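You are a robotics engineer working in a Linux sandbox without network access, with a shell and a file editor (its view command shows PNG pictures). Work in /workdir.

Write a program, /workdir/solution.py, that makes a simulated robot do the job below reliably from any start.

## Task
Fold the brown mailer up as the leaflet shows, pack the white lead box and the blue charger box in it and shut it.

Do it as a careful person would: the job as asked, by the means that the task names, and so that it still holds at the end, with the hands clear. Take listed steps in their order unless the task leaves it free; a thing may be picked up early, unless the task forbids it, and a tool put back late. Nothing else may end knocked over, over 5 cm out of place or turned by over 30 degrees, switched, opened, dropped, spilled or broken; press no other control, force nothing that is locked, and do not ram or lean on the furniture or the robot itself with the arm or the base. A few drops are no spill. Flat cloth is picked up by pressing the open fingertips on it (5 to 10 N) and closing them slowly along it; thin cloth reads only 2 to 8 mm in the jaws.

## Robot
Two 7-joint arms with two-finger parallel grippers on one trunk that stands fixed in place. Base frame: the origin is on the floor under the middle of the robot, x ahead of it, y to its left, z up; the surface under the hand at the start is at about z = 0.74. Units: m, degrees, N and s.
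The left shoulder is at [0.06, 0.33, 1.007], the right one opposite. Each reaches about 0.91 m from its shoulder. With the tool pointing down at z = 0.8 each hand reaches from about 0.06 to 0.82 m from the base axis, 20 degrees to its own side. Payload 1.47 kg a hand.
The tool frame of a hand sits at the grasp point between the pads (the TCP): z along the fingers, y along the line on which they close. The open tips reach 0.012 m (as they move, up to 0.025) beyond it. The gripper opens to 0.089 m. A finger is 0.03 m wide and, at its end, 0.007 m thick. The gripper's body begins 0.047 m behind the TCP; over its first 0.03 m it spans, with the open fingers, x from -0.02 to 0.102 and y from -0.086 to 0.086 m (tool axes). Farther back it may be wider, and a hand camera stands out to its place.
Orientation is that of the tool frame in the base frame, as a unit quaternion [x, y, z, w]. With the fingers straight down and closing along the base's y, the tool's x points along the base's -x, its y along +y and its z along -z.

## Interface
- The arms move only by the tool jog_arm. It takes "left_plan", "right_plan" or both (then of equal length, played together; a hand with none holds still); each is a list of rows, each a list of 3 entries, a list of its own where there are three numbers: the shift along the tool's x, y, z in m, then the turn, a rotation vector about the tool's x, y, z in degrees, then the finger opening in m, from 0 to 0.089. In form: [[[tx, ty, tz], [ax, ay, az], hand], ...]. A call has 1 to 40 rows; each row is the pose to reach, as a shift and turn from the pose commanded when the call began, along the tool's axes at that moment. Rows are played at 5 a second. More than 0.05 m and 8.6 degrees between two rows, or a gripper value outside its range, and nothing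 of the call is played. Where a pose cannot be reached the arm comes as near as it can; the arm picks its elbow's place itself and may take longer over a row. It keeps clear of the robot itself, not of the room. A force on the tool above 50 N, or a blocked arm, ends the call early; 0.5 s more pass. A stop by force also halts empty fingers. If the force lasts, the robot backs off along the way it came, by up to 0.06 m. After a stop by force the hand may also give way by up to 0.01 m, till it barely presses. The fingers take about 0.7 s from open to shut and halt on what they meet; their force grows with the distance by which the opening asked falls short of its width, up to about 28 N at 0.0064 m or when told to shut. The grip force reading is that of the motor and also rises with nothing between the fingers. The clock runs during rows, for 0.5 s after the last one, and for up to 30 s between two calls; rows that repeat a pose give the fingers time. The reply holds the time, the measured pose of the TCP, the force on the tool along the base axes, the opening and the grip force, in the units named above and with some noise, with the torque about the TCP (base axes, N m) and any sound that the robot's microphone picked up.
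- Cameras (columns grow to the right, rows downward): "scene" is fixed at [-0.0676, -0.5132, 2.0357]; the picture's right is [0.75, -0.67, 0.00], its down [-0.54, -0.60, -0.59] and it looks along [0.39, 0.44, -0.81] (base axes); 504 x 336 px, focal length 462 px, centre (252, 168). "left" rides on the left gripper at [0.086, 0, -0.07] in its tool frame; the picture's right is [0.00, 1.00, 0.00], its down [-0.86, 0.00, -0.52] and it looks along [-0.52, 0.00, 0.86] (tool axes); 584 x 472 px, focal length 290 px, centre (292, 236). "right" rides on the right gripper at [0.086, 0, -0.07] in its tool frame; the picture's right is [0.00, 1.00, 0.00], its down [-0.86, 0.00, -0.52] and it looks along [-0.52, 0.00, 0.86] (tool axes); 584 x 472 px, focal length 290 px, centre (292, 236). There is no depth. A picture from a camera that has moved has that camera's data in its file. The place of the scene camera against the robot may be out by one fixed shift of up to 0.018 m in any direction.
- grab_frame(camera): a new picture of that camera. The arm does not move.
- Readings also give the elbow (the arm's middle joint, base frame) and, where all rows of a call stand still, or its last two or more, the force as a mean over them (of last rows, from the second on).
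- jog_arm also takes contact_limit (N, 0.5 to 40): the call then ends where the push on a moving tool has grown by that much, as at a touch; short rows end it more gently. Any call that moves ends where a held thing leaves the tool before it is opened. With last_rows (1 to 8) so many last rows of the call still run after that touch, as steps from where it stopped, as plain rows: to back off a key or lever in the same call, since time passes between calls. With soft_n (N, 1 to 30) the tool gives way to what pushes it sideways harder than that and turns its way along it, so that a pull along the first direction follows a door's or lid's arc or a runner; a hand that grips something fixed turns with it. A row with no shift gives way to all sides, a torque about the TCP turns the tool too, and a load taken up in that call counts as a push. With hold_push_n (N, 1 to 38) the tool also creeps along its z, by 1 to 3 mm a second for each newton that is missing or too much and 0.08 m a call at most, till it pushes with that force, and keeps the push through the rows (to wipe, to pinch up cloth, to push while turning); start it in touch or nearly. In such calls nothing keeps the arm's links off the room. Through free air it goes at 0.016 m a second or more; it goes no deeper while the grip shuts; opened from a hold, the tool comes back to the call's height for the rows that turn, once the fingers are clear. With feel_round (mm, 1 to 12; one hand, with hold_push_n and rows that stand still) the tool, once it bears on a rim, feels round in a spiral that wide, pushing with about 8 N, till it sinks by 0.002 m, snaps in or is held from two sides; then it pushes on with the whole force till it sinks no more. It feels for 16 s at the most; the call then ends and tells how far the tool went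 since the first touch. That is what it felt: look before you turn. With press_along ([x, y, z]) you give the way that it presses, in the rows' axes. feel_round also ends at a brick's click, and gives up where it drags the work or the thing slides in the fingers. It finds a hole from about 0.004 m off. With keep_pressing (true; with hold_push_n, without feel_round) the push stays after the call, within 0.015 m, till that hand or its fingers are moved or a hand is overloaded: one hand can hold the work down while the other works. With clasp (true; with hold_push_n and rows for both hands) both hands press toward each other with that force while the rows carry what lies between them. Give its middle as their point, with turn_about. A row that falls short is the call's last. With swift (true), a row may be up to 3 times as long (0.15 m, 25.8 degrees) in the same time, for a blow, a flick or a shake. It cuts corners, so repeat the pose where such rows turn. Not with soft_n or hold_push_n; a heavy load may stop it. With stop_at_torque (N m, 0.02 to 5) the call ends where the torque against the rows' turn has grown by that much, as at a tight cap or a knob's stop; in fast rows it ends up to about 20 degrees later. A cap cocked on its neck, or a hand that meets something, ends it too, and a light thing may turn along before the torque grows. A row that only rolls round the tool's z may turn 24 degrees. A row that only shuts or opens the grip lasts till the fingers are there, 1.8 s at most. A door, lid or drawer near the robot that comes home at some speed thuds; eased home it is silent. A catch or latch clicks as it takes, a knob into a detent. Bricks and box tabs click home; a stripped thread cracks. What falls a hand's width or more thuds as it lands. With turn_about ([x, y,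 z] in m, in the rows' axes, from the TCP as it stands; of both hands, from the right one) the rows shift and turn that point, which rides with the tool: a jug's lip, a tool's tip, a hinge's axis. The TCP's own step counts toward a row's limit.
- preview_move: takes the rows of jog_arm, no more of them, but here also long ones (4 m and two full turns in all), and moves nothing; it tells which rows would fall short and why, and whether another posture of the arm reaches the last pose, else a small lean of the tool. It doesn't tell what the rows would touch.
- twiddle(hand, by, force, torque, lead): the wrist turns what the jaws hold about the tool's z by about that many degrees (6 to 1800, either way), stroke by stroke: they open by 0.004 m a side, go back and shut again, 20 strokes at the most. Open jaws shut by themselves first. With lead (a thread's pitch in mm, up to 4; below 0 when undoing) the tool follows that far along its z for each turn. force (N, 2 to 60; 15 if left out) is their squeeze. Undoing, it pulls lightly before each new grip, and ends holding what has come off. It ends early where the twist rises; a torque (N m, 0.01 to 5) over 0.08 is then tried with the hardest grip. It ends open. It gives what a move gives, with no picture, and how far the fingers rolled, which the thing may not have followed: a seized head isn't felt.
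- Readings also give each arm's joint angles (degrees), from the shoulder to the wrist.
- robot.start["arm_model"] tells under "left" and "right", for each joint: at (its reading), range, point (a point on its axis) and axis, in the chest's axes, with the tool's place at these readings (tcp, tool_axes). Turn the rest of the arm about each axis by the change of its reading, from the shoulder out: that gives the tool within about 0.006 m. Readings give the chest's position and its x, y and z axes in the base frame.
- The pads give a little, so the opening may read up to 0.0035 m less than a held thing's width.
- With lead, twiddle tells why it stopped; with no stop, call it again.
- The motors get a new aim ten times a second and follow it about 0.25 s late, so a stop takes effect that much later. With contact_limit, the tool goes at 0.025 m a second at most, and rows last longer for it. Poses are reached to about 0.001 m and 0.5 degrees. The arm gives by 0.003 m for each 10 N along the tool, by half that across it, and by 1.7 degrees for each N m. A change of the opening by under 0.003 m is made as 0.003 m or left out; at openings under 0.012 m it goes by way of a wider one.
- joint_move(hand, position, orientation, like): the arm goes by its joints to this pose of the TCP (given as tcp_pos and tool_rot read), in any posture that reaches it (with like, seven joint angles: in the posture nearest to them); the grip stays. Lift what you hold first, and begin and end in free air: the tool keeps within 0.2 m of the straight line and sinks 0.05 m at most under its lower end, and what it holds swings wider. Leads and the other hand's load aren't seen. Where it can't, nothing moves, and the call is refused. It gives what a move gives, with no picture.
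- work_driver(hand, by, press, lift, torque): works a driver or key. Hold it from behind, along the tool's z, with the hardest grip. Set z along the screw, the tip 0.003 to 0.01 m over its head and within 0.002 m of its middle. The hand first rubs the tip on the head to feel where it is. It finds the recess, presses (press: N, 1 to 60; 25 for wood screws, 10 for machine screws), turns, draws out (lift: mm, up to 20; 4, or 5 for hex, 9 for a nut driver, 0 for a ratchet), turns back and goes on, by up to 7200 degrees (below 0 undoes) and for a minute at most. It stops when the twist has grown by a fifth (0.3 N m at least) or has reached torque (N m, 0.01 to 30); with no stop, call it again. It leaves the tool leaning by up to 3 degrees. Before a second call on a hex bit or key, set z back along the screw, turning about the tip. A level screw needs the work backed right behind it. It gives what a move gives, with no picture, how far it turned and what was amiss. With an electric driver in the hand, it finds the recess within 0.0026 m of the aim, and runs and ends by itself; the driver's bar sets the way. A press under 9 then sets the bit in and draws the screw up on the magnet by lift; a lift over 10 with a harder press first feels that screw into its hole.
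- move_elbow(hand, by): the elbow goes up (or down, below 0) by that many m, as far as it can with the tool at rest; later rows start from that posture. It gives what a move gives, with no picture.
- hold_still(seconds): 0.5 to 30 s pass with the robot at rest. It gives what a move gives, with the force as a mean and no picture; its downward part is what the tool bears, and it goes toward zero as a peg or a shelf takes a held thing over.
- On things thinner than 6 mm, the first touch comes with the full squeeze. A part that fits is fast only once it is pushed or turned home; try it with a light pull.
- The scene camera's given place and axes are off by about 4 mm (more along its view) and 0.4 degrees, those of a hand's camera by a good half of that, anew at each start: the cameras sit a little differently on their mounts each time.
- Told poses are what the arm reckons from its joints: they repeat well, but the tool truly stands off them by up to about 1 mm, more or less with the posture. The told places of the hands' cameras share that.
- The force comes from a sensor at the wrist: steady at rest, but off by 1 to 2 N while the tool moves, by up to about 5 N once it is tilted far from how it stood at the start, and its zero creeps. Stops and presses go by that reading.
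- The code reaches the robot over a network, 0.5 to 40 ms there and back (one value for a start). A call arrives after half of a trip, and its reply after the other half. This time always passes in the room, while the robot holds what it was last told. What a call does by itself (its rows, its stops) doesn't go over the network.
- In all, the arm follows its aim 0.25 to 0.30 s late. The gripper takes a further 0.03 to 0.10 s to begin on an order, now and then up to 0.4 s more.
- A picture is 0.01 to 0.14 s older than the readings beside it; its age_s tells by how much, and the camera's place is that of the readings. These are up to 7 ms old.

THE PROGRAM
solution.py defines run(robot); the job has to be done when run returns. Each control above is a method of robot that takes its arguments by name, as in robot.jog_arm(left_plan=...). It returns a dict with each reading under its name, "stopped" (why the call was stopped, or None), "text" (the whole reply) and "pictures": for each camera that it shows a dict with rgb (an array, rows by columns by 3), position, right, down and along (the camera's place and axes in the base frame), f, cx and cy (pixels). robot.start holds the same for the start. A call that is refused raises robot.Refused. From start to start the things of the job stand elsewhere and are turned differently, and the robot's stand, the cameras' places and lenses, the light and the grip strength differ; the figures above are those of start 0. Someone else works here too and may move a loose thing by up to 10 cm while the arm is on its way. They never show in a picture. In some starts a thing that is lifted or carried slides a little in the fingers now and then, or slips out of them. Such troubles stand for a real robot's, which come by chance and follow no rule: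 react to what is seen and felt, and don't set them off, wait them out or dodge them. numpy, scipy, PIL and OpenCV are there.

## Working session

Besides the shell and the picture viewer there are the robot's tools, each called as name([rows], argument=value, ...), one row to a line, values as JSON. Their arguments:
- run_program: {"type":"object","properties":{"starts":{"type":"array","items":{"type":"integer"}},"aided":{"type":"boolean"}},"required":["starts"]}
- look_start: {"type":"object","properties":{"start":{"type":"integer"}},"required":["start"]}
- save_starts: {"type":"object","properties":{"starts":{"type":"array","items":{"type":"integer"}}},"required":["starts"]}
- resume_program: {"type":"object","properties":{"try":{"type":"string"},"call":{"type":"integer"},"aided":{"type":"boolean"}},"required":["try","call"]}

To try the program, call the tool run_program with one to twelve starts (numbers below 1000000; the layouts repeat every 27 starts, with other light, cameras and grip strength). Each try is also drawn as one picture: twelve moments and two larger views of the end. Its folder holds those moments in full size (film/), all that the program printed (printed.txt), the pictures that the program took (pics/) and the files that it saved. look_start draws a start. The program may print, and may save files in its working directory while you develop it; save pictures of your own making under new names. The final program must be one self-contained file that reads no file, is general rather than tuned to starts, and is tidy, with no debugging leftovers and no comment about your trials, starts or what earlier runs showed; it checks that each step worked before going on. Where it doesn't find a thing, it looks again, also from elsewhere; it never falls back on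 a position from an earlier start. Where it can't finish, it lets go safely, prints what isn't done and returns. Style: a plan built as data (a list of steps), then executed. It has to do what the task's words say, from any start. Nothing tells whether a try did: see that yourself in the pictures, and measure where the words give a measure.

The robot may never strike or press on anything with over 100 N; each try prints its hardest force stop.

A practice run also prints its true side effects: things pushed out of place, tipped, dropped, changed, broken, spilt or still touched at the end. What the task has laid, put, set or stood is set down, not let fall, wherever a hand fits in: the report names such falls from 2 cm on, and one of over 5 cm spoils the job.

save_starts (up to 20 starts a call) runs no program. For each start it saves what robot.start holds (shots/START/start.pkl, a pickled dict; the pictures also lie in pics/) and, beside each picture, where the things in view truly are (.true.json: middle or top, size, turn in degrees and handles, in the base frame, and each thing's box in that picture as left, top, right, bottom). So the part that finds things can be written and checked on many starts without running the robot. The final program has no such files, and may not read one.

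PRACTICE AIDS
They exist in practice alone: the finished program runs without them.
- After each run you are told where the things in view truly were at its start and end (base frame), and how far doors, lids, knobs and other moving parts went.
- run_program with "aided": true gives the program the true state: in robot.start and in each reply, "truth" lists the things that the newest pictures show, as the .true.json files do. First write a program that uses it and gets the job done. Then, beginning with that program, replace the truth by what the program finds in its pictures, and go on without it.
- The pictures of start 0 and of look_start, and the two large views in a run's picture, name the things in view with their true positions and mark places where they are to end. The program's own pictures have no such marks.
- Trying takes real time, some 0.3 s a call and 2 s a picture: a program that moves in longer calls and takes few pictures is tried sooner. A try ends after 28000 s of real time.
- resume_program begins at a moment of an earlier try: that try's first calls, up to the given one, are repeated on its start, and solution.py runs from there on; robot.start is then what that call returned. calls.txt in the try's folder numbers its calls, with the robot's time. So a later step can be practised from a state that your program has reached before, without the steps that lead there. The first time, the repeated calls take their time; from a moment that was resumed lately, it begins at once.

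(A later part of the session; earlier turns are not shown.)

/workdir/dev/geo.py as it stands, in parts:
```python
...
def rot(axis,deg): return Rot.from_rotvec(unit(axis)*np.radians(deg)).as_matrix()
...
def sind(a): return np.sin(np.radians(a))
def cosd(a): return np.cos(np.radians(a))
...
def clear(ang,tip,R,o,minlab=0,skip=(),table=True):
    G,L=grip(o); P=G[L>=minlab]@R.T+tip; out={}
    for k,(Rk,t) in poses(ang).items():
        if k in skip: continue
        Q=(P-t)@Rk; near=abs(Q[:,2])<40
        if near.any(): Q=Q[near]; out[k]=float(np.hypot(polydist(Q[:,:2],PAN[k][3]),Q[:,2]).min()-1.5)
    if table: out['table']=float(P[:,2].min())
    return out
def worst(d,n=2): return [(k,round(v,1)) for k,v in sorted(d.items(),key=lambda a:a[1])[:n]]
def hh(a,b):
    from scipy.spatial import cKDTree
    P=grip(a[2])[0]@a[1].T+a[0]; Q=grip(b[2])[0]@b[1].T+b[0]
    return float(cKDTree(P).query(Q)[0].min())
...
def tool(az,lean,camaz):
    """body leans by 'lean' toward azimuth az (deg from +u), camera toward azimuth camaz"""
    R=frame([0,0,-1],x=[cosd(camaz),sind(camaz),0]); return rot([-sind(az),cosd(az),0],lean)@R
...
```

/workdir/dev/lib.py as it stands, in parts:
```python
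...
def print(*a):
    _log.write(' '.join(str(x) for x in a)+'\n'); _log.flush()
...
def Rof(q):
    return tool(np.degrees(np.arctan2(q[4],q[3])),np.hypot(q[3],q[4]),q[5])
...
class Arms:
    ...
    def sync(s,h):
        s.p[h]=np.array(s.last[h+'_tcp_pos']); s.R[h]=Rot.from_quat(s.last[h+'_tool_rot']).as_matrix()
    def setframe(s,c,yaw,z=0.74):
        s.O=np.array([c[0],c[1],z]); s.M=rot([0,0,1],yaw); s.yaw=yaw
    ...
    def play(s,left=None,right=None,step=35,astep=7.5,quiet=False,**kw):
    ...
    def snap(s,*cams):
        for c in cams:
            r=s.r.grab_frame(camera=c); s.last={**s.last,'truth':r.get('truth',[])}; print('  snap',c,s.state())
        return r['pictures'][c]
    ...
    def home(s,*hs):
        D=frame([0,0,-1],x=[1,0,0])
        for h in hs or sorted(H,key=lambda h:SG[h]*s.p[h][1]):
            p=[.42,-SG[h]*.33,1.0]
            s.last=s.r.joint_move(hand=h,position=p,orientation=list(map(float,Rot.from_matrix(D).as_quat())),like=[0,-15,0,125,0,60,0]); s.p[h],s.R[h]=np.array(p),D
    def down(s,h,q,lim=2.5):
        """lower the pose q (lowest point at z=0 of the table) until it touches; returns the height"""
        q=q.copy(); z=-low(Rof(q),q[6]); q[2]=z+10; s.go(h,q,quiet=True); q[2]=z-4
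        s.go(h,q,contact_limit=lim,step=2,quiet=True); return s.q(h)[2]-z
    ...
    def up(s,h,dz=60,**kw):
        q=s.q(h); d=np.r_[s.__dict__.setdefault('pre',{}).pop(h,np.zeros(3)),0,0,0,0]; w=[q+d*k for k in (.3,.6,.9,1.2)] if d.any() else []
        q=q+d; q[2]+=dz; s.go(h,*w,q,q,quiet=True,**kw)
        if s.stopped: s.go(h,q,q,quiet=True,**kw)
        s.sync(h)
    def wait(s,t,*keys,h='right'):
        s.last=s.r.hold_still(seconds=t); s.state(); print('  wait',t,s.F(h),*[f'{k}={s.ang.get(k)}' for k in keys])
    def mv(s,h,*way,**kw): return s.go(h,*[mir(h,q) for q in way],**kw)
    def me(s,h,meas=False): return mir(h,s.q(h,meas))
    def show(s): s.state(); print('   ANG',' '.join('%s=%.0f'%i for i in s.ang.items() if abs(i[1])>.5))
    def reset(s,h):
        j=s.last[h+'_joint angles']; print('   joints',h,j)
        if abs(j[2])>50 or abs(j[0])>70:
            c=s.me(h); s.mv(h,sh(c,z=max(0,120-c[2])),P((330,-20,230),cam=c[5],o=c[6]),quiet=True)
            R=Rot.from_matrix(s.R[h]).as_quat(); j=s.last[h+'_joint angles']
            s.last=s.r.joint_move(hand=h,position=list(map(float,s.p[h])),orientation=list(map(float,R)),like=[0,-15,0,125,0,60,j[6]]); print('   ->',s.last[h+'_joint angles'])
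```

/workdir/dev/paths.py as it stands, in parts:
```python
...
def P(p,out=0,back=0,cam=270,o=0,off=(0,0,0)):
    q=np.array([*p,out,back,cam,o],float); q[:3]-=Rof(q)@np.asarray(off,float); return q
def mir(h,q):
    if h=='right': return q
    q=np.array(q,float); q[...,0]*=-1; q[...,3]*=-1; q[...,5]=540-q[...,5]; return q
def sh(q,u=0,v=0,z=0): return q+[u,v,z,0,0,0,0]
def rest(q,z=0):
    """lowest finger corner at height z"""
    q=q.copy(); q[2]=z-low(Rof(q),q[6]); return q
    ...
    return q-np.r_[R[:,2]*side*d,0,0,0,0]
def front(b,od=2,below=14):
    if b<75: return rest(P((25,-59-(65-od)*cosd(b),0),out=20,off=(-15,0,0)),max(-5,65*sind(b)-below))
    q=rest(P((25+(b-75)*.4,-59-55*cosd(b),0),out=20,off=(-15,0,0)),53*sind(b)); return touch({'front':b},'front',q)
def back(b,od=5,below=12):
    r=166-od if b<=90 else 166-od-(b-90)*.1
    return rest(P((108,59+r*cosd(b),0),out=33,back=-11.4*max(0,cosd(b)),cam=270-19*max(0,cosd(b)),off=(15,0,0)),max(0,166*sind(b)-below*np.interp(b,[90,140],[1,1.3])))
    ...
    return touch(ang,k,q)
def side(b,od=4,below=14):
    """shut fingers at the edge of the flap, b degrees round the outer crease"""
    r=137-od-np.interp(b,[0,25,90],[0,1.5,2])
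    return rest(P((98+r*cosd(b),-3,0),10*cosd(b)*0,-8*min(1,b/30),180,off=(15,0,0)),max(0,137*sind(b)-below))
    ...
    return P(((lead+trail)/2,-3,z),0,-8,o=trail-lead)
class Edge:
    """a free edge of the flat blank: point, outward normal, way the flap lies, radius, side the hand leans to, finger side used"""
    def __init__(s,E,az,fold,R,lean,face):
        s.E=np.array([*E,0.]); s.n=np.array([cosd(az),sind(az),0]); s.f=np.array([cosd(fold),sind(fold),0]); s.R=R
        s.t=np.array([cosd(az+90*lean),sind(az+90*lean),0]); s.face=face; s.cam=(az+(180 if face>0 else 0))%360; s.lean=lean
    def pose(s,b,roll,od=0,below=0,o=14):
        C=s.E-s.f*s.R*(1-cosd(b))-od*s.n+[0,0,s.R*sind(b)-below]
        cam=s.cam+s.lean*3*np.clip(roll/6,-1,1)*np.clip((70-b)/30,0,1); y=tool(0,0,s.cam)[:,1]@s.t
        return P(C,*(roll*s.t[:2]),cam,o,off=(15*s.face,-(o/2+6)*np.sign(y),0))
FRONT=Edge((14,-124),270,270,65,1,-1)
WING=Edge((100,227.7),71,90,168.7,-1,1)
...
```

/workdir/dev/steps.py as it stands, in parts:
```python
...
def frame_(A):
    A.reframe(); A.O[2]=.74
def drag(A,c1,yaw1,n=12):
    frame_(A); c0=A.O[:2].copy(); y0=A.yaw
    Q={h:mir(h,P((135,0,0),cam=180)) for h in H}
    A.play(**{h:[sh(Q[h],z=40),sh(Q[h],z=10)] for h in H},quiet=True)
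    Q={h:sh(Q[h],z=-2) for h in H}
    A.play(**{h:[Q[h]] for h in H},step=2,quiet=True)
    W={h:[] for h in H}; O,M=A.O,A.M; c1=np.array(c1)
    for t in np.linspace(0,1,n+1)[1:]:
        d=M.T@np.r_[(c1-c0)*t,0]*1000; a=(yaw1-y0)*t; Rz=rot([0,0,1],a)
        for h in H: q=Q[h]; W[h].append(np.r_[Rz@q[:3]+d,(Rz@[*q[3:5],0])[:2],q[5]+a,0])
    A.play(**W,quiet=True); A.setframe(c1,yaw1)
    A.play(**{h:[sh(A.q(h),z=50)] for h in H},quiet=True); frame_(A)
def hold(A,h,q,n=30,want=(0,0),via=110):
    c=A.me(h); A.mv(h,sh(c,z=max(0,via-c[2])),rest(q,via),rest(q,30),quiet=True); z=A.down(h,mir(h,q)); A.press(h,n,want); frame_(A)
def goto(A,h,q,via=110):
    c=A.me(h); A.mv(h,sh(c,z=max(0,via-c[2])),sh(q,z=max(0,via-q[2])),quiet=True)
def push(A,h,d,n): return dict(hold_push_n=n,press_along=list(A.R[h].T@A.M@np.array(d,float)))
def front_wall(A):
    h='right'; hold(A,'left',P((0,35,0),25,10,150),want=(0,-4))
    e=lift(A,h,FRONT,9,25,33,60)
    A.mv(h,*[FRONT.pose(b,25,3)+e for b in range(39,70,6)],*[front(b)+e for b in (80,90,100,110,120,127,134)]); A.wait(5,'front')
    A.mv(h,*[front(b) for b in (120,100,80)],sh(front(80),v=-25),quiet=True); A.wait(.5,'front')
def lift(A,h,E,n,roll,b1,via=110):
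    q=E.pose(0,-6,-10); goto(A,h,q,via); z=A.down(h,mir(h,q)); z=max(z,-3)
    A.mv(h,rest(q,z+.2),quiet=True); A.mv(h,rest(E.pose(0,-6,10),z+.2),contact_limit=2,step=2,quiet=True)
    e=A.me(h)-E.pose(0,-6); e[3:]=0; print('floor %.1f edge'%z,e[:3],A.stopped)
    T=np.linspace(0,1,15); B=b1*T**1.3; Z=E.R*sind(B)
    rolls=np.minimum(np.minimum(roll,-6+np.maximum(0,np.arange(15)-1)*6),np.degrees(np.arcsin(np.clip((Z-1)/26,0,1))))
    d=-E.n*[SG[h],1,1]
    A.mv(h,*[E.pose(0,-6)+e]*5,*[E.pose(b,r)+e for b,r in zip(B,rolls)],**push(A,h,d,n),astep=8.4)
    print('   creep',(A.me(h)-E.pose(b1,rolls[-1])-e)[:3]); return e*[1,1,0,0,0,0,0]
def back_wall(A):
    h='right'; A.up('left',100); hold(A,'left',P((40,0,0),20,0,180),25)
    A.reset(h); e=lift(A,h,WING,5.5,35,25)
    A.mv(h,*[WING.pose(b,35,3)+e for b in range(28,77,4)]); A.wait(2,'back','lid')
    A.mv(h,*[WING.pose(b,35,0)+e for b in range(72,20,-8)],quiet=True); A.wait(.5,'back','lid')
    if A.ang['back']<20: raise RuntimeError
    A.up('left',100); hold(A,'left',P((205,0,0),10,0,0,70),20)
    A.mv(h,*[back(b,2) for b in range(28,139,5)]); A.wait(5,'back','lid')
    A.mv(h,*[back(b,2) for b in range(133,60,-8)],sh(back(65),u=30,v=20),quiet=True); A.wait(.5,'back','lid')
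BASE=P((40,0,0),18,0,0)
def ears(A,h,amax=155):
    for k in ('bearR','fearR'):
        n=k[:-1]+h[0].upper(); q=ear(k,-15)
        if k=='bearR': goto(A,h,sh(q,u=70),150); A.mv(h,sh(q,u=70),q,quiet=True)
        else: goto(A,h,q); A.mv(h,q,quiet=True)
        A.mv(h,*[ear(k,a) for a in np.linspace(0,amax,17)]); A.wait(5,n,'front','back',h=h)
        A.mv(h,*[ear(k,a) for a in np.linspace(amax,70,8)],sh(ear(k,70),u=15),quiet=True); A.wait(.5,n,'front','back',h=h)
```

```bash
cd /workdir/dev; python3 - <<'E'
import re
s=open('lib.py').read()
i=s.index("    def reset(s,h):")
s=s[:i]+'''    def reset(s,h,force=False):
        j=s.last[h+'_joint angles']
        if force or abs(j[2])>35:
            c=s.me(h); cam=float(np.clip(c[5],0,230)); s.mv(h,sh(c,z=max(0,110-c[2])),P((300,0,max(110,min(c[2],150))),cam=cam,o=c[6]),quiet=True)
            R=Rot.from_matrix(s.R[h]).as_quat(); b=np.degrees(np.arctan2(.33+SG[h]*s.p[h][1],s.p[h][0]-.06))
            s.last=s.r.joint_move(hand=h,position=list(map(float,s.p[h])),orientation=list(map(float,R)),like=[b,0,0,135,0,45,b+90-cam]); print('   joints',h,j,'->',s.last[h+'_joint angles'])
'''
open('lib.py','w').write(s)
s=open('steps.py').read()
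i=s.index("def front_wall(A):"); j=s.index("BASE=P(")
s=s[:i]+'''def lift(A,h,E,n,roll,b1,via=110):
    q=E.pose(0,-6,-10); goto(A,h,q,via); z=A.down(h,mir(h,q)); z=max(z,-3)
    A.mv(h,rest(q,z+.2),quiet=True); A.mv(h,rest(E.pose(0,-6,10),z+.2),contact_limit=2,step=2,quiet=True)
    e=A.me(h)-E.pose(0,-6); e[3:]=0; print('floor %.1f edge'%z,e[:3],A.stopped)
    B=b1*np.array([.22,.5,.78,1,1]); rolls=-6+(roll+6)*np.array([.25,.5,.75,1,1])
    d=-E.n*[SG[h],1,1]
    A.mv(h,*[E.pose(0,-6)+e]*5,*[E.pose(b,r)+e for b,r in zip(B,rolls)],**push(A,h,d,n),astep=8.5,step=48)
    c=(A.me(h)-E.pose(b1,rolls[-1])-e)[:3]; print('   creep',c); return e*[1,1,0,0,0,0,0]
def front_wall(A):
    h='right'; hold(A,'left',P((0,35,0),25,10,150),want=(0,-4))
    e=lift(A,h,FRONT,8,25,36,60)
    A.mv(h,*[FRONT.pose(b,25,1,(b-36)/8)+e for b in range(42,73,6)],*[front(b)+e for b in (80,90,100,110,120,127,134)]); A.wait(5,'front')
    A.mv(h,*[front(b) for b in (120,100,80)],sh(front(80),v=-25),quiet=True); A.wait(.5,'front')
def back_wall(A):
    h='right'; A.up('left',100); hold(A,'left',P((40,0,0),20,0,180),25)
    A.reset(h); e=lift(A,h,WING,5.5,25,30)
    A.mv(h,*[WING.pose(b,25+min(10,(b-30)/2),1,(b-30)/8)+e for b in range(34,77,6)]); A.wait(2,'back','lid')
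    A.mv(h,*[WING.pose(b,35,0,6)+e for b in range(72,20,-8)],quiet=True); A.wait(.5,'back','lid')
    if A.ang['back']<20: raise RuntimeError
    A.up('left',100); hold(A,'left',P((205,0,0),10,0,0,70),20)
    A.mv(h,*[back(b,2) for b in range(28,139,5)]); A.wait(5,'back','lid')
    A.mv(h,*[back(b,2) for b in range(133,60,-8)],sh(back(65),u=30,v=20),quiet=True); A.wait(.5,'back','lid')
'''+s[j:]
s=s.replace("def drag(A,c1,yaw1,n=12):","def drag(A,c1,yaw1,n=4):").replace("Q={h:sh(Q[h],z=-2) for h in H}","Q={h:sh(Q[h],z=0) for h in H}")
open('steps.py','w').write(s)
E
cat > ex.py <<'E'
from steps import *
def run(robot):
    A=Arms(robot); A.home(); A.snap('scene')
    drag(A,(.425,0),-90); drag(A,(.425,0),-90); A.snap('scene')
    front_wall(A); back_wall(A)
    A.up('left',100); hold(A,'left',BASE); A.snap('scene')
    ears(A,'right')
E
```

```text
(no output)
```

run_program(starts=[0], aided=true)

```text
start 0: the program crashed; ended at 41 s after 23 calls; force stops 0; side effects: mailer is still touched; mailer front is still touched; picture: runs/029_start0/film.png
truly, at the start (base frame, m): brown mailer middle [0.494, 0.072, 0.741], turned -79.0 degrees; white lead box middle [0.563, 0.469, 0.749], turned 119.0 degrees; brown mailer inside top [0.498, 0.073, 0.743], turned -79.0 degrees; blue charger box middle [0.595, -0.254, 0.751], turned 138.0 degrees; brown mailer left inner wall middle [0.455, 0.27, 0.741], turned to 0.0 degrees (shut 90.0, open 0.0); brown mailer left wall top middle [0.461, 0.236, 0.741], turned to 0.0 degrees (shut 90.0, open 0.0); brown mailer left outer wall middle [0.468, 0.2, 0.741], turned to -0.0 degrees (shut 90.0, open 0.0); brown mailer left back ear middle [0.559, 0.208, 0.741], turned to 0.0 degrees (shut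 90.0, open 0.0); brown mailer left front ear middle [0.382, 0.173, 0.741], turned to -0.0 degrees (shut 90.0, open 0.0); brown mailer left lid wing middle [0.651, 0.216, 0.741], turned to 0.0 degrees (shut 90.0, open 0.0); brown mailer back wall middle [0.584, 0.09, 0.741], turned to -0.0 degrees (shut 90.0, open 0.0); brown mailer front wall middle [0.404, 0.054, 0.741], turned to 0.0 degrees (shut 90.0, open 0.0); brown mailer lid middle [0.672, 0.107, 0.741], turned to -0.0 degrees (shut 90.0, open 0.0); brown mailer tuck flap middle [0.756, 0.124, 0.741], turned to -0.0 degrees (shut 90.0, open 0.0); brown mailer right back ear middle [0.606, -0.03, 0.741], turned to 0.0 degrees (shut 90.0, open 0.0); brown mailer right outer wall middle [0.519, -0.057, 0.741], turned to -0.0 degrees (shut 90.0, open 0.0)
truly, at the end (base frame, m): brown mailer middle [0.445, 0.011, 0.741], turned -85.0 degrees; white lead box middle [0.563, 0.469, 0.749], turned 119.0 degrees; brown mailer inside top [0.449, 0.011, 0.743], turned -85.0 degrees; blue charger box middle [0.595, -0.254, 0.751], turned 138.0 degrees; brown mailer back wall middle [0.537, 0.019, 0.742], turned to 0.0 degrees (shut 90.0, open 0.0); brown mailer front wall middle [0.356, 0.003, 0.75], turned to 15.3 degrees (shut 90.0, open 0.0); brown mailer right front ear middle [0.367, -0.118, 0.75], turned to 0.0 degrees (shut 90.0, open 0.0); brown mailer left back ear middle [0.525, 0.139, 0.742], turned to 0.1 degrees (shut 90.0, open 0.0); brown mailer left outer wall middle [0.434, 0.141, 0.742], turned to 0.0 degrees (shut 90.0, open 0.0); brown mailer right back ear middle [0.546, -0.102, 0.742], turned to 0.0 degrees (shut 90.0, open 0.0); brown mailer lid middle [0.626, 0.027, 0.742], turned to -0.0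 degrees (shut 90.0, open 0.0); brown mailer right outer wall middle [0.457, -0.12, 0.742], turned to 0.0 degrees (shut 90.0, open 0.0); brown mailer left wall top middle [0.431, 0.177, 0.742], turned to 0.5 degrees (shut 90.0, open 0.0); brown mailer left front ear middle [0.346, 0.124, 0.75], turned to 0.1 degrees (shut 90.0, open 0.0); brown mailer left lid wing middle [0.617, 0.137, 0.742], turned to 0.1 degrees (shut 90.0, open 0.0); brown mailer right wall top middle [0.46, -0.156, 0.742], turned to 0.0 degrees (shut 90.0, open 0.0)
truly, parts that move: brown mailer left inner wall turns from 90 (shut) to 0 (open) degrees: 0 at the start, 0 to 0 on the way, -0 at the end; brown mailer left wall top turns from 90 (shut) to 0 (open) degrees: 0 at the start, 0 to 0.6 on the way, 0.5 at the end; brown mailer left outer wall turns from 90 (shut) to 0 (open) degrees: -0 at the start, -0 to -0 on the way, 0 at the end; brown mailer left back ear turns from 90 (shut) to 0 (open) degrees: 0 at the start, 0 to 0.1 on the way, 0.1 at the end; brown mailer left front ear turns from 90 (shut) to 0 (open) degrees: -0 at the start, -0 to 0.1 on the way, 0.1 at the end; brown mailer left lid wing turns from 90 (shut) to 0 (open) degrees: 0 at the start, 0 to 0.1 on the way, 0.1 at the end; brown mailer back wall turns from 90 (shut) to 0 (open) degrees: -0 at the start, -0 to -0 on the way, 0 at the end; brown mailer front wall turns from 90 (shut) to 0 (open) degrees: 0 at the start, 0 to 15.3 on the way, 15.3 at the end
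Traceback (most recent call last):
  File "/workdir/dev/ex.py", line 5, in run
    front_wall(A); back_wall(A)
    ~~~~~~~~~~^^^
  File "/workdir/dev/steps.py", line 31, in front_wall
    e=lift(A,h,FRONT,8,25,36,60)
  File "/workdir/dev/steps.py", line 27, in lift
    A.mv(h,*[E.pose(0,-6)+e]*5,*[E.pose(b,r)+e for b,r in zip(B,rolls)],**push(A,h,d,n),astep=8.5,step=48)
    ~~~~^^^^^^^^^^^^^^^^^^^^^^^^^^^^^^^^^^^^^^^^^^^^^^^^^^^^^^^^^^^^^^^^^^^^^^^^^^^^^^^^^^^^^^^^^^^^^^^^^^
  File "/workdir/dev/lib.py", line 116, in mv
    def mv(s,h,*way,**kw): return s.go(h,*[mir(h,q) for q in way],**kw)
                                  ~~~~^^^^^^^^^^^^^^^^^^^^^^^^^^^^^^^^^
  File "/workdir/dev/lib.py", line 43, in go
    def go(s,h,*way,**kw): return s.play(**{h:list(way)},**kw)
                                  ~~~~~~^^^^^^^^^^^^^^^^^^^^^^
  File "/workdir/dev/lib.py", line 74, in play
    if short: raise RuntimeError('short')
              ^^^^^^^^^^^^^^^^^^^^^^^^^^^
RuntimeError: short
```

```bash
cd /workdir; dev/L | cut -c1-200
```

```text
/workdir/runs/029_start0/
  snap scene  MOVED [-72. 494.] 11 tilt0
frame [0.494, 0.072, 0.741] -79.0
frame [0.464, 0.03, 0.742] -83.0
frame [0.464, 0.03, 0.742] -83.0
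frame [0.444, 0.01, 0.742] -85.0
  snap scene 
t28  l[-0.6 35.2  7.5] e[ 4.9  8.4 -1.4] F[ 0.8  0.3 30. ] o0   
t29  l[-0.7 35.2  7.5] e[-0.6  2.   0.1] F[ 0.7  2.9 29. ] o0   
frame [0.444, 0.01, 0.741] -85.0
floor -3.0 edge [ 0.5  0.3 -2.6] True
t41  r[  28.2 -135.8   20. ] e[  1.2 -10.2  -9.8] F[  0.6 -10.1  -0.8] o14 |l F[-0.  3. 30.]  ['right hand out of reach, approached as far as the arm can: row 9 (row 9: joint 7 at its end (1 is at the
```

```bash
cd /workdir; tail -1 runs/029_start0/log.txt; cat runs/029_start0/calls.txt | tr '\n' ';'
```

```text
t41  r[  28.2 -135.8   20. ] e[  1.2 -10.2  -9.8] F[  0.6 -10.1  -0.8] o14 |l F[-0.  3. 30.]  ['right hand out of reach, approached as far as the arm can: row 9 (row 9: joint 7 at its end (1 is at the shoulder); short by 0.0 m and 0.0 degrees)'] front=15
1 3.5 s joint_move;2 7.3 s joint_move;3 7.3 s grab_frame;4 10.9 s jog_arm;5 12.5 s jog_arm;6 13.8 s jog_arm;7 15.0 s jog_arm;8 16.1 s jog_arm;9 17.7 s jog_arm;10 19.1 s jog_arm;11 20.1 s jog_arm;12 20.1 s grab_frame;13 22.9 s jog_arm;14 23.7 s jog_arm;15 25.4 s jog_arm;16 28.0 s jog_arm;17 29.1 s jog_arm;18 33.1 s jog_arm;19 34.1 s jog_arm;20 36.0 s jog_arm;21 36.8 s jog_arm;22 38.9 s jog_arm;23 41.2 s jog_arm;
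```

```bash
cd /workdir/dev; cat > ex.py <<'E'
from steps import *
def run(robot):
    A=Arms(robot); A.home(); A.snap('scene'); frame_(A); h='right'
    for n,rows,d,o in ((4,4,-40,0),(4,16,40,0),(20,4,-40,0),(20,16,40,0),(8,8,-40,30),(8,8,40,70)):
        q=P((0,40,0),cam=180,o=o); goto(A,h,q,40); A.down(h,q)
        q=A.me(h); A.mv(h,*[q]*6,hold_push_n=n,quiet=True); q=A.me(h)
        print('N',n,'rows',rows,'o',o)
        A.mv(h,*[sh(q,u=d*k/rows) for k in range(1,rows+1)],hold_push_n=n)
        A.mv(h,sh(A.me(h),z=20),quiet=True); A.mv(h,sh(A.me(h),z=20),quiet=True); A.sync(h); A.snap('scene'); frame_(A)
E
```

```text
(no output)
```

run_program(starts=[0], aided=true)

```text
start 0: the program ran to its end; ended at 69 s after 51 calls; force stops 0; side effects: none; picture: runs/030_start0/film.png
truly, at the start (base frame, m): brown mailer middle [0.494, 0.072, 0.741], turned -79.0 degrees; white lead box middle [0.563, 0.469, 0.749], turned 119.0 degrees; brown mailer inside top [0.498, 0.073, 0.743], turned -79.0 degrees; blue charger box middle [0.595, -0.254, 0.751], turned 138.0 degrees; brown mailer left inner wall middle [0.455, 0.27, 0.741], turned to 0.0 degrees (shut 90.0, open 0.0); brown mailer left wall top middle [0.461, 0.236, 0.741], turned to 0.0 degrees (shut 90.0, open 0.0); brown mailer left outer wall middle [0.468, 0.2, 0.741], turned to -0.0 degrees (shut 90.0, open 0.0); brown mailer left back ear middle [0.559, 0.208, 0.741], turned to 0.0 degrees (shut 90.0, open 0.0); brown mailer left front ear middle [0.382, 0.173, 0.741], turned to -0.0 degrees (shut 90.0, open 0.0); brown mailer left lid wing middle [0.651, 0.216, 0.741], turned to 0.0 degrees (shut 90.0, open 0.0); brown mailer back wall middle [0.584, 0.09, 0.741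], turned to -0.0 degrees (shut 90.0, open 0.0); brown mailer front wall middle [0.404, 0.054, 0.741], turned to 0.0 degrees (shut 90.0, open 0.0); brown mailer lid middle [0.672, 0.107, 0.741], turned to -0.0 degrees (shut 90.0, open 0.0); brown mailer tuck flap middle [0.756, 0.124, 0.741], turned to -0.0 degrees (shut 90.0, open 0.0); brown mailer right back ear middle [0.606, -0.03, 0.741], turned to 0.0 degrees (shut 90.0, open 0.0); brown mailer right outer wall middle [0.519, -0.057, 0.741], turned to -0.0 degrees (shut 90.0, open 0.0)
truly, at the end (base frame, m): brown mailer middle [0.504, 0.084, 0.741], turned -80.0 degrees; white lead box middle [0.563, 0.469, 0.749], turned 119.0 degrees; brown mailer inside top [0.508, 0.084, 0.743], turned -80.0 degrees; blue charger box middle [0.595, -0.254, 0.751], turned 138.0 degrees; brown mailer back wall middle [0.594, 0.1, 0.741], turned to -0.0 degrees (shut 90.0, open 0.0); brown mailer right back ear middle [0.615, -0.019, 0.742], turned to 0.0 degrees (shut 90.0, open 0.0); brown mailer front wall middle [0.414, 0.067, 0.742], turned to 0.0 degrees (shut 90.0, open 0.0); brown mailer left back ear middle [0.571, 0.219, 0.742], turned to 0.0 degrees (shut 90.0, open 0.0); brown mailer right outer wall middle [0.528, -0.045, 0.742], turned to 0.0 degrees (shut 90.0, open 0.0); brown mailer left outer wall middle [0.48, 0.213, 0.742], turned to 0.0 degrees (shut 90.0, open 0.0); brown mailer lid middle [0.682, 0.117, 0.741], turned to 0.0 degrees (shut 90.0, open 0.0); brown mailer right wall top middle [0.534, -0.08, 0.742], turned to -0.0 degrees (shut 90.0, open 0.0); brown mailer left wall top middle [0.474, 0.248, 0.742], turned to 0.0 degrees (shut 90.0, open 0.0); brown mailer right front ear middle [0.437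, -0.052, 0.742], turned to 0.0 degrees (shut 90.0, open 0.0); brown mailer right lid wing middle [0.703, 0.007, 0.742], turned to 0.0 degrees (shut 90.0, open 0.0); brown mailer left front ear middle [0.393, 0.187, 0.742], turned to 0.0 degrees (shut 90.0, open 0.0)
truly, parts that move: brown mailer left inner wall turns from 90 (shut) to 0 (open) degrees: 0 at the start, 0 to 0 on the way, -0 at the end; brown mailer left wall top turns from 90 (shut) to 0 (open) degrees: 0 at the start, 0 to 0 on the way, 0 at the end; brown mailer left outer wall turns from 90 (shut) to 0 (open) degrees: -0 at the start, -0 to -0 on the way, 0 at the end; brown mailer left back ear turns from 90 (shut) to 0 (open) degrees: 0 at the start, 0 to 0 on the way, 0 at the end; brown mailer left front ear turns from 90 (shut) to 0 (open) degrees: -0 at the start, -0 to -0 on the way, 0 at the end; brown mailer left lid wing turns from 90 (shut) to 0 (open) degrees: 0 at the start, 0 to 0 on the way, 0 at the end; brown mailer back wall turns from 90 (shut) to 0 (open) degrees: -0 at the start, -0 to -0 on the way, -0 at the end; brown mailer front wall turns from 90 (shut) to 0 (open) degrees: 0 at the start, 0 to 0 on the way, 0 at the end
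```

```bash
cd /workdir; dev/L | cut -c1-200
```

```text
/workdir/runs/030_start0/
  snap scene  MOVED [-72. 494.] 11 tilt0
frame [0.494, 0.072, 0.741] -79.0
N 4 rows 4 o 0
t16  r[-40.1  40.8   3.2] e[0.1 0.7 0.2] F[ 3.3 -1.7  7.1] o0    MOVED [-14.   1.] 0 tilt0
  snap scene  MOVED [-14.   1.] 0 tilt0
frame [0.492, 0.086, 0.742] -79.0
N 4 rows 16 o 0
t27  r[38.5 41.   3. ] e[-1.6  0.3 -0.1] F[-1.7 -0.5  3.1] o0    MOVED [26.  1.] 0 tilt0
  snap scene  MOVED [26.  1.] 0 tilt0
frame [0.498, 0.061, 0.742] -79.0
N 20 rows 4 o 0
t36  r[-36.8  46.2   2.9] e[5.5 5.1 0.3] F[ 7.8 -0.6 16.2] o0    MOVED [-28.   6.] 0 tilt0
  snap scene  MOVED [-30.   5.] 0 tilt0
frame [0.497, 0.091, 0.742] -79.0
N 20 rows 16 o 0
t48  r[27.4 43.9  2.9] e[-11.3   1.8   0.4] F[-8.6 -1.8 19.9] o0    MOVED [22.  4.] 0 tilt0
  snap scene  MOVED [29.  2.] 0 tilt0
frame [0.504, 0.063, 0.741] -79.0
N 8 rows 8 o 30
t58  r[-38.6  43.8   3.4] e[1.8 1.9 0.4] F[ 4.8 -0.6  9.2] o30    MOVED [-31.   3.] -1 tilt0
  snap scene  MOVED [-31.   3.] -1 tilt0
frame [0.501, 0.094, 0.742] -80.0
N 8 rows 8 o 70
t67  r[12.3 41.   3.4] e[-27.7  -0.4   0.7] F[1.3 0.3 2.3] o70 touch ['stopped in row 5 (right hand): the held thing left the tool; the commanded pose is now the measured one']  MOVED [10.  1.] 0 tilt
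  snap scene  MOVED [10.  1.] 0 tilt0
frame [0.504, 0.084, 0.741] -80.0
```

```bash
cd /workdir/dev; cat > ex.py <<'E'
from steps import *
def run(robot):
    A=Arms(robot); A.home(); A.snap('scene'); frame_(A); h='right'
    hold(A,'left',P((0,35,0),25,10,150),want=(0,-4))
    for name,f in (('x',lambda v,z:rest(P((25,v,0),0,0,262,0,off=(-15,0,0)),z)),('pad',lambda v,z:rest(P((25,v,0),0,-10,180,60,off=(0,-30,0)),z))):
        q=f(-134,0); print(name,q,[ (Rof(q)@[0,s*30,0]+q[:3]) for s in (-1,1)])
        goto(A,h,q,60); z=A.down(h,q); print('floor',z); z+=.2
        A.mv(h,f(-134,z),quiet=True); A.mv(h,f(-114,z),contact_limit=2,step=2)
        kw=push(A,h,(0,1,0),8)
        A.mv(h,*[A.me(h)]*8,**kw)
        for k in range(9):
            q=sh(A.me(h),z=2); A.mv(h,q,q,q,**kw)
        A.mv(h,sh(A.me(h),v=-25)); A.sync(h); A.mv(h,sh(A.me(h),z=25),quiet=True); A.sync(h)
        q=P((25,-110,0),cam=262); A.mv(h,sh(q,z=45),quiet=True); A.down(h,q,8); A.wait(2,'front'); A.mv(h,sh(q,z=45)); A.sync(h)
E
```

```text
(no output)
```

run_program(starts=[0], aided=true)

```text
start 0: the program ran to its end; ended at 83 s after 52 calls; force stops 0; side effects: mailer is still touched; picture: runs/031_start0/film.png
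truly, at the start (base frame, m): brown mailer middle [0.494, 0.072, 0.741], turned -79.0 degrees; white lead box middle [0.563, 0.469, 0.749], turned 119.0 degrees; brown mailer inside top [0.498, 0.073, 0.743], turned -79.0 degrees; blue charger box middle [0.595, -0.254, 0.751], turned 138.0 degrees; brown mailer left inner wall middle [0.455, 0.27, 0.741], turned to 0.0 degrees (shut 90.0, open 0.0); brown mailer left wall top middle [0.461, 0.236, 0.741], turned to 0.0 degrees (shut 90.0, open 0.0); brown mailer left outer wall middle [0.468, 0.2, 0.741], turned to -0.0 degrees (shut 90.0, open 0.0); brown mailer left back ear middle [0.559, 0.208, 0.741], turned to 0.0 degrees (shut 90.0, open 0.0); brown mailer left front ear middle [0.382, 0.173, 0.741], turned to -0.0 degrees (shut 90.0, open 0.0); brown mailer left lid wing middle [0.651, 0.216, 0.741], turned to 0.0 degrees (shut 90.0, open 0.0); brown mailer back wall middle [0.584, 0.09, 0.741], turned to -0.0 degrees (shut 90.0, open 0.0); brown mailer front wall middle [0.404, 0.054, 0.741], turned to 0.0 degrees (shut 90.0, open 0.0); brown mailer lid middle [0.672, 0.107, 0.741], turned to -0.0 degrees (shut 90.0, open 0.0); brown mailer tuck flap middle [0.756, 0.124, 0.741], turned to -0.0 degrees (shut 90.0, open 0.0); brown mailer right back ear middle [0.606, -0.03, 0.741], turned to 0.0 degrees (shut 90.0, open 0.0); brown mailer right outer wall middle [0.519, -0.057, 0.741], turned to -0.0 degrees (shut 90.0, open 0.0)
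truly, at the end (base frame, m): brown mailer middle [0.494, 0.072, 0.741], turned -79.0 degrees; white lead box middle [0.563, 0.469, 0.749], turned 119.0 degrees; brown mailer inside top [0.498, 0.073, 0.743], turned -79.0 degrees; blue charger box middle [0.595, -0.254, 0.751], turned 138.0 degrees; brown mailer back wall middle [0.584, 0.09, 0.742], turned to 0.0 degrees (shut 90.0, open 0.0); brown mailer front wall middle [0.404, 0.054, 0.741], turned to -0.0 degrees (shut 90.0, open 0.0); brown mailer right front ear middle [0.429, -0.064, 0.742], turned to 0.0 degrees (shut 90.0, open 0.0); brown mailer left back ear middle [0.559, 0.208, 0.742], turned to 0.0 degrees (shut 90.0, open 0.0); brown mailer left outer wall middle [0.468, 0.201, 0.742], turned to 0.0 degrees (shut 90.0, open 0.0); brown mailer right back ear middle [0.606, -0.029, 0.742], turned to 0.0 degrees (shut 90.0, open 0.0); brown mailer lid middle [0.672, 0.107, 0.742], turned to -0.0 degrees (shut 90.0, open 0.0); brown mailer right outer wall middle [0.519, -0.056, 0.742], turned to 0.0 degrees (shut 90.0, open 0.0); brown mailer left front ear middle [0.382, 0.173, 0.742], turned to 0.0 degrees (shut 90.0, open 0.0); brown mailer left wall top middle [0.461, 0.236, 0.742], turned to -0.0 degrees (shut 90.0, open 0.0); brown mailer left lid wing middle [0.651, 0.216, 0.742], turned to 0.0 degrees (shut 90.0, open 0.0); brown mailer right wall top middle [0.526, -0.092, 0.742], turned to -0.0 degrees (shut 90.0, open 0.0)
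truly, parts that move: brown mailer left inner wall turns from 90 (shut) to 0 (open) degrees: 0 at the start, 0 to 0 on the way, 0 at the end; brown mailer left wall top turns from 90 (shut) to 0 (open) degrees: 0 at the start, 0 to 0 on the way, -0 at the end; brown mailer left outer wall turns from 90 (shut) to 0 (open) degrees: -0 at the start, -0 to -0 on the way, 0 at the end; brown mailer left back ear turns from 90 (shut) to 0 (open) degrees: 0 at the start, 0 to 0 on the way, 0 at the end; brown mailer left front ear turns from 90 (shut) to 0 (open) degrees: -0 at the start, -0 to -0 on the way, 0 at the end; brown mailer left lid wing turns from 90 (shut) to 0 (open) degrees: 0 at the start, 0 to 0 on the way, 0 at the end; brown mailer back wall turns from 90 (shut) to 0 (open) degrees: -0 at the start, -0 to -0 on the way, 0 at the end; brown mailer front wall turns from 90 (shut) to 0 (open) degrees: 0 at the start, 0 to 13.4 on the way, -0 at the end
```

```bash
cd /workdir; dev/L | cut -c1-200
```

```text
/workdir/runs/031_start0/
  snap scene  MOVED [-72. 494.] 11 tilt0
frame [0.494, 0.072, 0.741] -79.0
t16  l[-0.2 35.2  7.6] e[ 5.   9.  -1.3] F[ 2.6  1.2 29.2] o0   
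t17  l[-0.2 35.3  7.6] e[-1.4  1.6 -0. ] F[ 1.4  3.  28.9] o0   
frame [0.494, 0.072, 0.741] -79.0
x [  22.9 -148.9    0.     0.     0.   262.     0. ] [array([  52.6, -153. ,    0. ]), array([  -6.8, -144.7,    0. ])]
floor 0.08145694885497434
t29  r[  23.1 -139.5    1.1] e[  0.2 -10.6   0.8] F[ 0.4 -0.4  0.8] o0 |l F[ 1.  3. 29.] touch  
t31  r[  23. -139.    1.] e[-0.1  0.5 -0.1] F[ 2.1 -9.3  6.5] o0 |l F[ 1.  3. 28.]   
t32  r[  23.1 -139.     1. ] e[ 0.1 -0.  -2. ] F[ 0.8 -7.3  1.7] o0 |l F[ 1.  3. 29.]   
t34  r[  23.1 -138.7    2.1] e[-0.   0.3 -0.9] F[-0.1 -7.8  0.4] o0 |l F[ 2.  3. 28.]   
t35  r[  23.2 -131.1    6.4] e[0.1 7.6 2.3] F[ 0.3 -0.1  0. ] o0 |l F[ 1.  3. 29.]   
t36  r[  23.  -120.7    8.1] e[-0.1 10.4 -0.3] F[ 0.1 -0.3  0.1] o0 |l F[ 1.  3. 29.]   
t37  r[  23.  -110.6   10.3] e[-0.1 10.1  0.2] F[ 0.1 -0.1  0.1] o0 |l F[ 1.  3. 29.]   
t38  r[  22.9 -100.6   12.8] e[-0.1 10.   0.5] F[ 0.4 -0.1  0.2] o0 |l F[ 1.  3. 29.]   
t40  r[ 23.2 -90.6  14.1] e[ 0.4 10.  -0.7] F[0.3 0.1 0.1] o0 |l F[ 1.  3. 29.]   
t41  r[ 22.9 -80.7  16.5] e[-0.4  9.9  0.4] F[0.4 0.2 0.4] o0 |l F[ 1.  3. 29.]   
t42  r[ 23.  -71.1  17.9] e[ 0.1  9.7 -0.6] F[-0.3 -0.3  0.1] o0 |l F[ 1.  3. 29.]   
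t43  r[ 21.4 -95.9  18.8] e[-1.5  0.2  0.9] F[0.1 0.2 0.2] o0 |l F[ 1.  3. 29.]   
  wait 2 [ 0.2 -0.   0.3] front=-0.0
t51  r[  25.2 -110.3   44.9] e[ 0.2 -0.3 -0.1] F[0.1 0.1 0. ] o0 |l F[ 1.  3. 29.]   
pad [  25.  -104.5    6.3    0.   -10.   180.    60. ] [array([  25., -134.,    1.]), array([ 25. , -74.9,  11.5])]
floor 0.17174464541786705
t60  r[ 24.2 -94.2   6.4] e[-0.8 -9.8 -0.2] F[ 0.3 -0.7  0.2] o60 |l F[ 1.  3. 29.] touch  
t62  r[ 24.3 -93.    5.9] e[ 0.   1.2 -0.5] F[ 2.4 -7.6  3.9] o62 |l F[ 1.  3. 29.]   
t63  r[ 24.3 -93.1   6. ] e[ 0.  -0.1 -1.9] F[ 0.  -7.6  0.3] o62 |l F[ 1.  3. 29.]   
t64  r[ 24.1 -92.8   7.7] e[-0.2  0.2 -0.3] F[ 0.4 -7.5 -0.2] o62 |l F[ 1.  3. 29.]   front=2
t66  r[ 24.4 -92.9  10.2] e[ 0.3 -0.1  0.5] F[ 0.1 -7.7 -0.6] o62 |l F[ 1.  3. 29.]   front=4
t67  r[ 24.3 -92.6  12.2] e[-0.1  0.3  0. ] F[ 0.1 -7.4 -0.6] o62 |l F[ 1.  3. 29.]   front=6
t68  r[ 24.2 -92.2  13.9] e[-0.   0.4 -0.3] F[ 1.  -8.3 -1.1] o62 |l F[ 1.  3. 29.]   front=7
t69  r[ 24.4 -92.1  15.7] e[ 0.1  0.1 -0.2] F[ 0.1 -7.7 -0.9] o62 |l F[ 1.  3. 29.]   
t70  r[ 24.  -91.7  17. ] e[-0.3  0.4 -0.7] F[ 0.7 -8.5 -1.3] o62 |l F[ 1.  3. 29.]   front=10
t72  r[ 24.2 -91.6  19.1] e[0.2 0.1 0.1] F[-0.2 -7.  -1.6] o61 |l F[ 1.  3. 29.]   front=12
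t73  r[ 24.3 -90.9  20.9] e[ 0.1  0.7 -0.2] F[ 0.4 -7.7 -1.8] o62 |l F[ 1.  3. 29.]   front=13
t74  r[  25.2 -110.5   24. ] e[1.  5.5 3.1] F[ 0.3 -0.1  0.3] o60 |l F[ 1.  3. 29.]   front=0
  wait 2 [0.1 0.1 0.5] front=-0.0
t84  r[  25.5 -109.7   44.4] e[ 0.5  0.3 -0.6] F[0.3 0.  0.1] o0 |l F[ 1.  3. 29.]   
```

```bash
cd /workdir/dev; python3 - <<'E'
s=open('paths.py').read()
i=s.index("class Edge:")
s=s[:i]+'''I=np.interp
class Edge:
    """a free edge of the flat blank: point, outward normal, way the flap lies, radius, camera azimuth"""
    def __init__(s,E,az,fold,R,cam):
        s.E=np.array([*E,0.]); s.az=az; s.fold=fold; s.n=np.array([cosd(az),sind(az),0]); s.f=np.array([cosd(fold),sind(fold),0]); s.R=R; s.cam=cam
    def pose(s,b,lean=12,od=0,depth=0,o=24,side=(0,0)):
        Z=np.array([0,0,1.]); d=s.f*cosd(b)+Z*sind(b); m=s.f*sind(b)-Z*cosd(b)
        C=s.E-s.f*s.R+1.5*Z+(s.R-od)*d+1.5*m
        turn=(s.fold-s.az)*np.clip(b/70,0,1); n=np.array([cosd(s.az+turn),sind(s.az+turn),0])
        C=C-depth*(d if b+lean>90 else n*sind(lean)+Z*cosd(lean))
        y=np.sign(tool(0,0,s.cam)[:,1]@s.n)
        return P(C,*(lean*n[:2]+side),s.cam+turn,o,off=(0,y*o/2,0))
FRONT=Edge((40,-124),270,270,65,0)
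WING=Edge((110,224.2),71,90,165.2,-19)
SIDE=Edge((235,0),0,0,137,270)
def front(b,od=0): return sh(FRONT.pose(b,I(b,[10,45,90,134],[12,28,12,0]),od,I(b,[0,25,60],[-1.3,-1.3,11]),I(b,[0,60],[24,20]),(I(b,[30,90],[0,20]),0)))
def back(b,od=0,o=24): return WING.pose(b,I(b,[8,35,60,138],[12,30,25,-10]),od,I(b,[0,22,50],[-1.3,-1.3,14]),o,(I(b,[20,70],[0,25]),0))
def side(b,od=0): return SIDE.pose(b,I(b,[8,35,60,90],[12,30,25,5]),od,I(b,[0,22,50],[-1.3,-1.3,14]),24)
'''
s=s.replace("def front(b,od=2,below=14):","def front_old(b,od=2,below=14):").replace("def back(b,od=5,below=12):","def back_old(b,od=5,below=12):").replace("def side(b,od=4,below=14):","def side_old(b,od=4,below=14):")
open('paths.py','w').write(s)
E
cat > /tmp/t.py <<'E'
import sys; sys.path.insert(0,'/workdir/dev')
from paths import *
def G(q): return (q[:3],Rof(q),q[6])
H1=rest(mir('left',P((0,35,0),25,10,150)),3); H2=rest(mir('left',P((40,0,0),20,0,180)),3); H3=rest(mir('left',P((205,0,0),10,0,0,70)),3)
for b in (0,15,30,50,70,90,110,134):
    q=front(b); print('front',b,q.round(),worst(clear({'front':b},*G(q),minlab=1)),worst(clear({'front':b},*G(q)),1),round(hh(G(q),G(H1))),worst(clear({'front':b},*G(H1),skip=('base',),table=False),1))
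for b in (0,15,30,50,76,100,120,138):
    q=back(b); a={'front':76,'back':b}; Hh=H2 if b<80 else H3
    print('back',b,q.round(),worst(clear(a,*G(q),minlab=0),3),round(hh(G(q),G(Hh))),worst(clear(a,*G(Hh),skip=('base','innerL','topL'),table=False),1))
for b in (0,15,30,50,70,90):
    q=side(b); a={'front':76,'back':77,'outerR':b,'fearR':90,'bearR':90}; print('side',b,q.round(),worst(clear(a,*G(q)),3))
E
python3 /tmp/t.py
```

```text
front 0 [  40. -113.    4.   -0.  -12.    0.   24.] [('front', 10.3), ('table', 10.4)] [('front', -1.1)] 77 [('back', 13.4)]
front 15 [  40. -111.   21.   -0.  -14.    0.   23.] [('front', 10.5), ('table', 26.7)] [('front', -0.8)] 81 [('back', 13.4)]
front 30 [  40. -106.   36.   -0.  -21.    0.   22.] [('front', 9.2), ('table', 39.0)] [('front', 0.3)] 91 [('back', 13.4)]
front 50 [ 40. -89.  48.   7. -26.   0.  21.] [('front', 1.6), ('fearR', 37.9)] [('front', -0.2)] 82 [('back', 13.4)]
front 70 [ 40. -70.  55.  13. -19.   0.  20.] [('front', 0.2), ('fearR', 35.5)] [('front', -0.5)] 65 [('back', 13.4)]
front 90 [ 40. -51.  58.  20. -12.   0.  20.] [('front', 1.9), ('fearR', 33.0)] [('front', -0.5)] 48 [('back', 13.4)]
front 110 [ 40. -32.  54.  20.  -7.   0.  20.] [('front', 3.1), ('fearR', 33.6)] [('front', -1.4)] 34 [('back', 13.4)]
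front 134 [ 40. -13.  41.  20.   0.   0.  20.] [('front', 4.3), ('fearR', 34.4)] [('front', -1.4)] 33 [('back', 13.4)]
back 0 [106. 213.   4.   4.  11. -19.  24.] [('wingR', -1.2), ('table', 0.0), ('lid', 3.3)] 175 [('front', 21.4)]
back 15 [107. 208.  47.   4.  16. -15.  24.] [('wingR', -0.8), ('lid', 6.2), ('tuck', 13.1)] 171 [('front', 21.4)]
back 30 [108. 191.  86.  10.  26. -11.  24.] [('wingR', -0.6), ('lid', 6.4), ('tuck', 13.2)] 173 [('front', 21.4)]
back 50 [109. 149. 120.  18.  27.  -5.  24.] [('wingR', 0.1), ('lid', 6.6), ('tuck', 17.0)] 141 [('front', 21.4)]
back 76 [111.  86. 151.  25.  18.   0.  24.] [('wingR', -0.5), ('lid', 6.9), ('tuck', 20.0)] 93 [('front', 21.4)]
back 100 [110.  22. 152.  25.   7.   0.  24.] [('wingR', -1.5), ('lid', 7.4), ('tuck', 21.3)] 267 [('outerL', 26.1)]
back 120 [110. -27. 133.  25.  -2.   0.  24.] [('wingR', -1.2), ('lid', 8.1), ('tuck', 20.2)] 264 [('wingL', 19.1)]
back 138 [110. -64. 102.  25. -10.   0.  24.] [('wingR', -1.3), ('lid', 8.7), ('tuck', 16.8)] 264 [('outerL', 26.1)]
side 0 [224.   0.   4.  12.   0. 270.  24.] [('innerR', -1.1), ('table', 0.0), ('topR', 34.4)]
side 15 [220.   0.  40.  17.   0. 270.  24.] [('innerR', -0.7), ('table', 35.0), ('topR', 41.0)]
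side 30 [205.   0.  71.  27.   0. 270.  24.] [('innerR', 0.0), ('topR', 48.9), ('outerR', 55.3)]
side 50 [170.   0.  98.  27.   0. 270.  24.] [('innerR', 0.4), ('topR', 47.7), ('outerR', 54.2)]
side 70 [130.   0. 120.  18.   0. 270.  24.] [('innerR', 0.1), ('topR', 49.0), ('outerR', 56.0)]
side 90 [ 88.   0. 126.   5.   0. 270.  24.] [('innerR', -0.0), ('topR', 48.9), ('outerR', 55.9)]
```

```bash
cd /workdir/dev; python3 - <<'E'
s=open('paths.py').read()
s=s.replace("""        return P(C,*(lean*n[:2]+side),s.cam+turn,o,off=(0,y*o/2,0))""","""        q=P(C,*(lean*n[:2]+side),s.cam+turn,o,off=(0,y*o/2,0))
        return q+np.r_[m*15*abs(Rof(q)[:,0]@m)*np.clip((b+lean-80)/20,0,1),0,0,0,0]""")
open('paths.py','w').write(s)
s=open('steps.py').read()
i=s.index("def lift(A,"); j=s.index("BASE=P(")
s=s[:i]+'''def lift(A,h,path,b1,od=4,via=110):
    q=path(0,-10); goto(A,h,q,via); z=A.down(h,mir(h,q)); z=max(z,-2)
    A.mv(h,rest(q,z+.2),quiet=True); A.mv(h,rest(path(0,10),z+.2),contact_limit=2,step=2,quiet=True)
    e=A.me(h)-path(0); e[3:]=0; print('floor %.1f edge'%z,e[:3],A.stopped); e[2]=min(e[2],z+.2)
    f=lambda b:path(b,I(b,[0,18,40],[od,od,0]))+e*I(b,[30,90],[1,0])
    A.mv(h,f(0),f(0)); A.mv(h,*[f(b) for b in (3,7,12,17)]); A.mv(h,*[f(b) for b in range(22,42,5)])
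    A.mv(h,*[f(b) for b in np.arange(b1,42,-6)[::-1]])
def front_wall(A):
    h='right'; hold(A,'left',P((0,35,0),25,10,150),want=(0,-3))
    lift(A,h,front,134,via=60); A.wait(5,'front')
    A.mv(h,*[front(b) for b in (120,105,90,78)],quiet=True); q=sh(front(78),v=-10); q[6]=50; A.mv(h,q,sh(q,z=40)); A.wait(.5,'front')
def back_wall(A):
    h='right'; A.up('left',100); hold(A,'left',P((40,0,0),20,0,180),25)
    A.reset(h); lift(A,h,back,76); A.wait(3,'back','lid')
    A.mv(h,*[back(b,0,I(b,[34,60],[60,24])) for b in range(70,33,-6)],quiet=True); A.wait(.5,'back','lid')
    if A.ang['back']<20: raise RuntimeError
    A.up('left',100); hold(A,'left',P((205,0,0),10,0,0,70),20)
    A.mv(h,*[back(b,0,I(b,[45,70],[60,24])) for b in range(36,139,6)]); A.wait(5,'back','lid')
    A.mv(h,*[back(b,0,I(b,[70,100],[60,24])) for b in range(132,65,-6)],quiet=True); A.mv(h,sh(A.me(h),u=60,z=30)); A.wait(.5,'back','lid')
'''+s[j:]
i=s.index("def drag("); j=s.index("def hold(")
s=s[:i]+'''def drag(A,c1,yaw1):
    frame_(A); c0=A.O[:2].copy(); y0=A.yaw; c1=np.array(c1)
    n=int(max(np.linalg.norm(c1-c0)/.008,abs(yaw1-y0)/3))+2
    Q={h:mir(h,P((135,0,0),cam=180)) for h in H}
    A.play(**{h:[sh(Q[h],z=40),sh(Q[h],z=10)] for h in H},quiet=True)
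    Q={h:sh(Q[h],z=-2) for h in H}
    A.play(**{h:[Q[h]] for h in H},step=2)
    W={h:[] for h in H}; O,M=A.O,A.M
    for t in (1-np.cos(np.linspace(0,np.pi,n+1)[1:]))/2:
        d=M.T@np.r_[(c1-c0)*t,0]*1000; a=(yaw1-y0)*t; Rz=rot([0,0,1],a)
        for h in H: q=Q[h]; W[h].append(np.r_[Rz@q[:3]+d,(Rz@[*q[3:5],0])[:2],q[5]+a,0])
    A.play(**W); A.setframe(c1,yaw1)
    A.play(**{h:[sh(A.q(h),z=50)] for h in H},quiet=True); frame_(A)
'''+s[j:]
open('steps.py','w').write(s)
E
cat > ex.py <<'E'
from steps import *
def run(robot):
    A=Arms(robot); A.home(); A.snap('scene')
    drag(A,(.425,0),-90); drag(A,(.425,0),-90); A.snap('scene')
    front_wall(A); back_wall(A)
    A.up('left',100); hold(A,'left',BASE); A.snap('scene')
    ears(A,'right')
E
```

```text
(no output)
```

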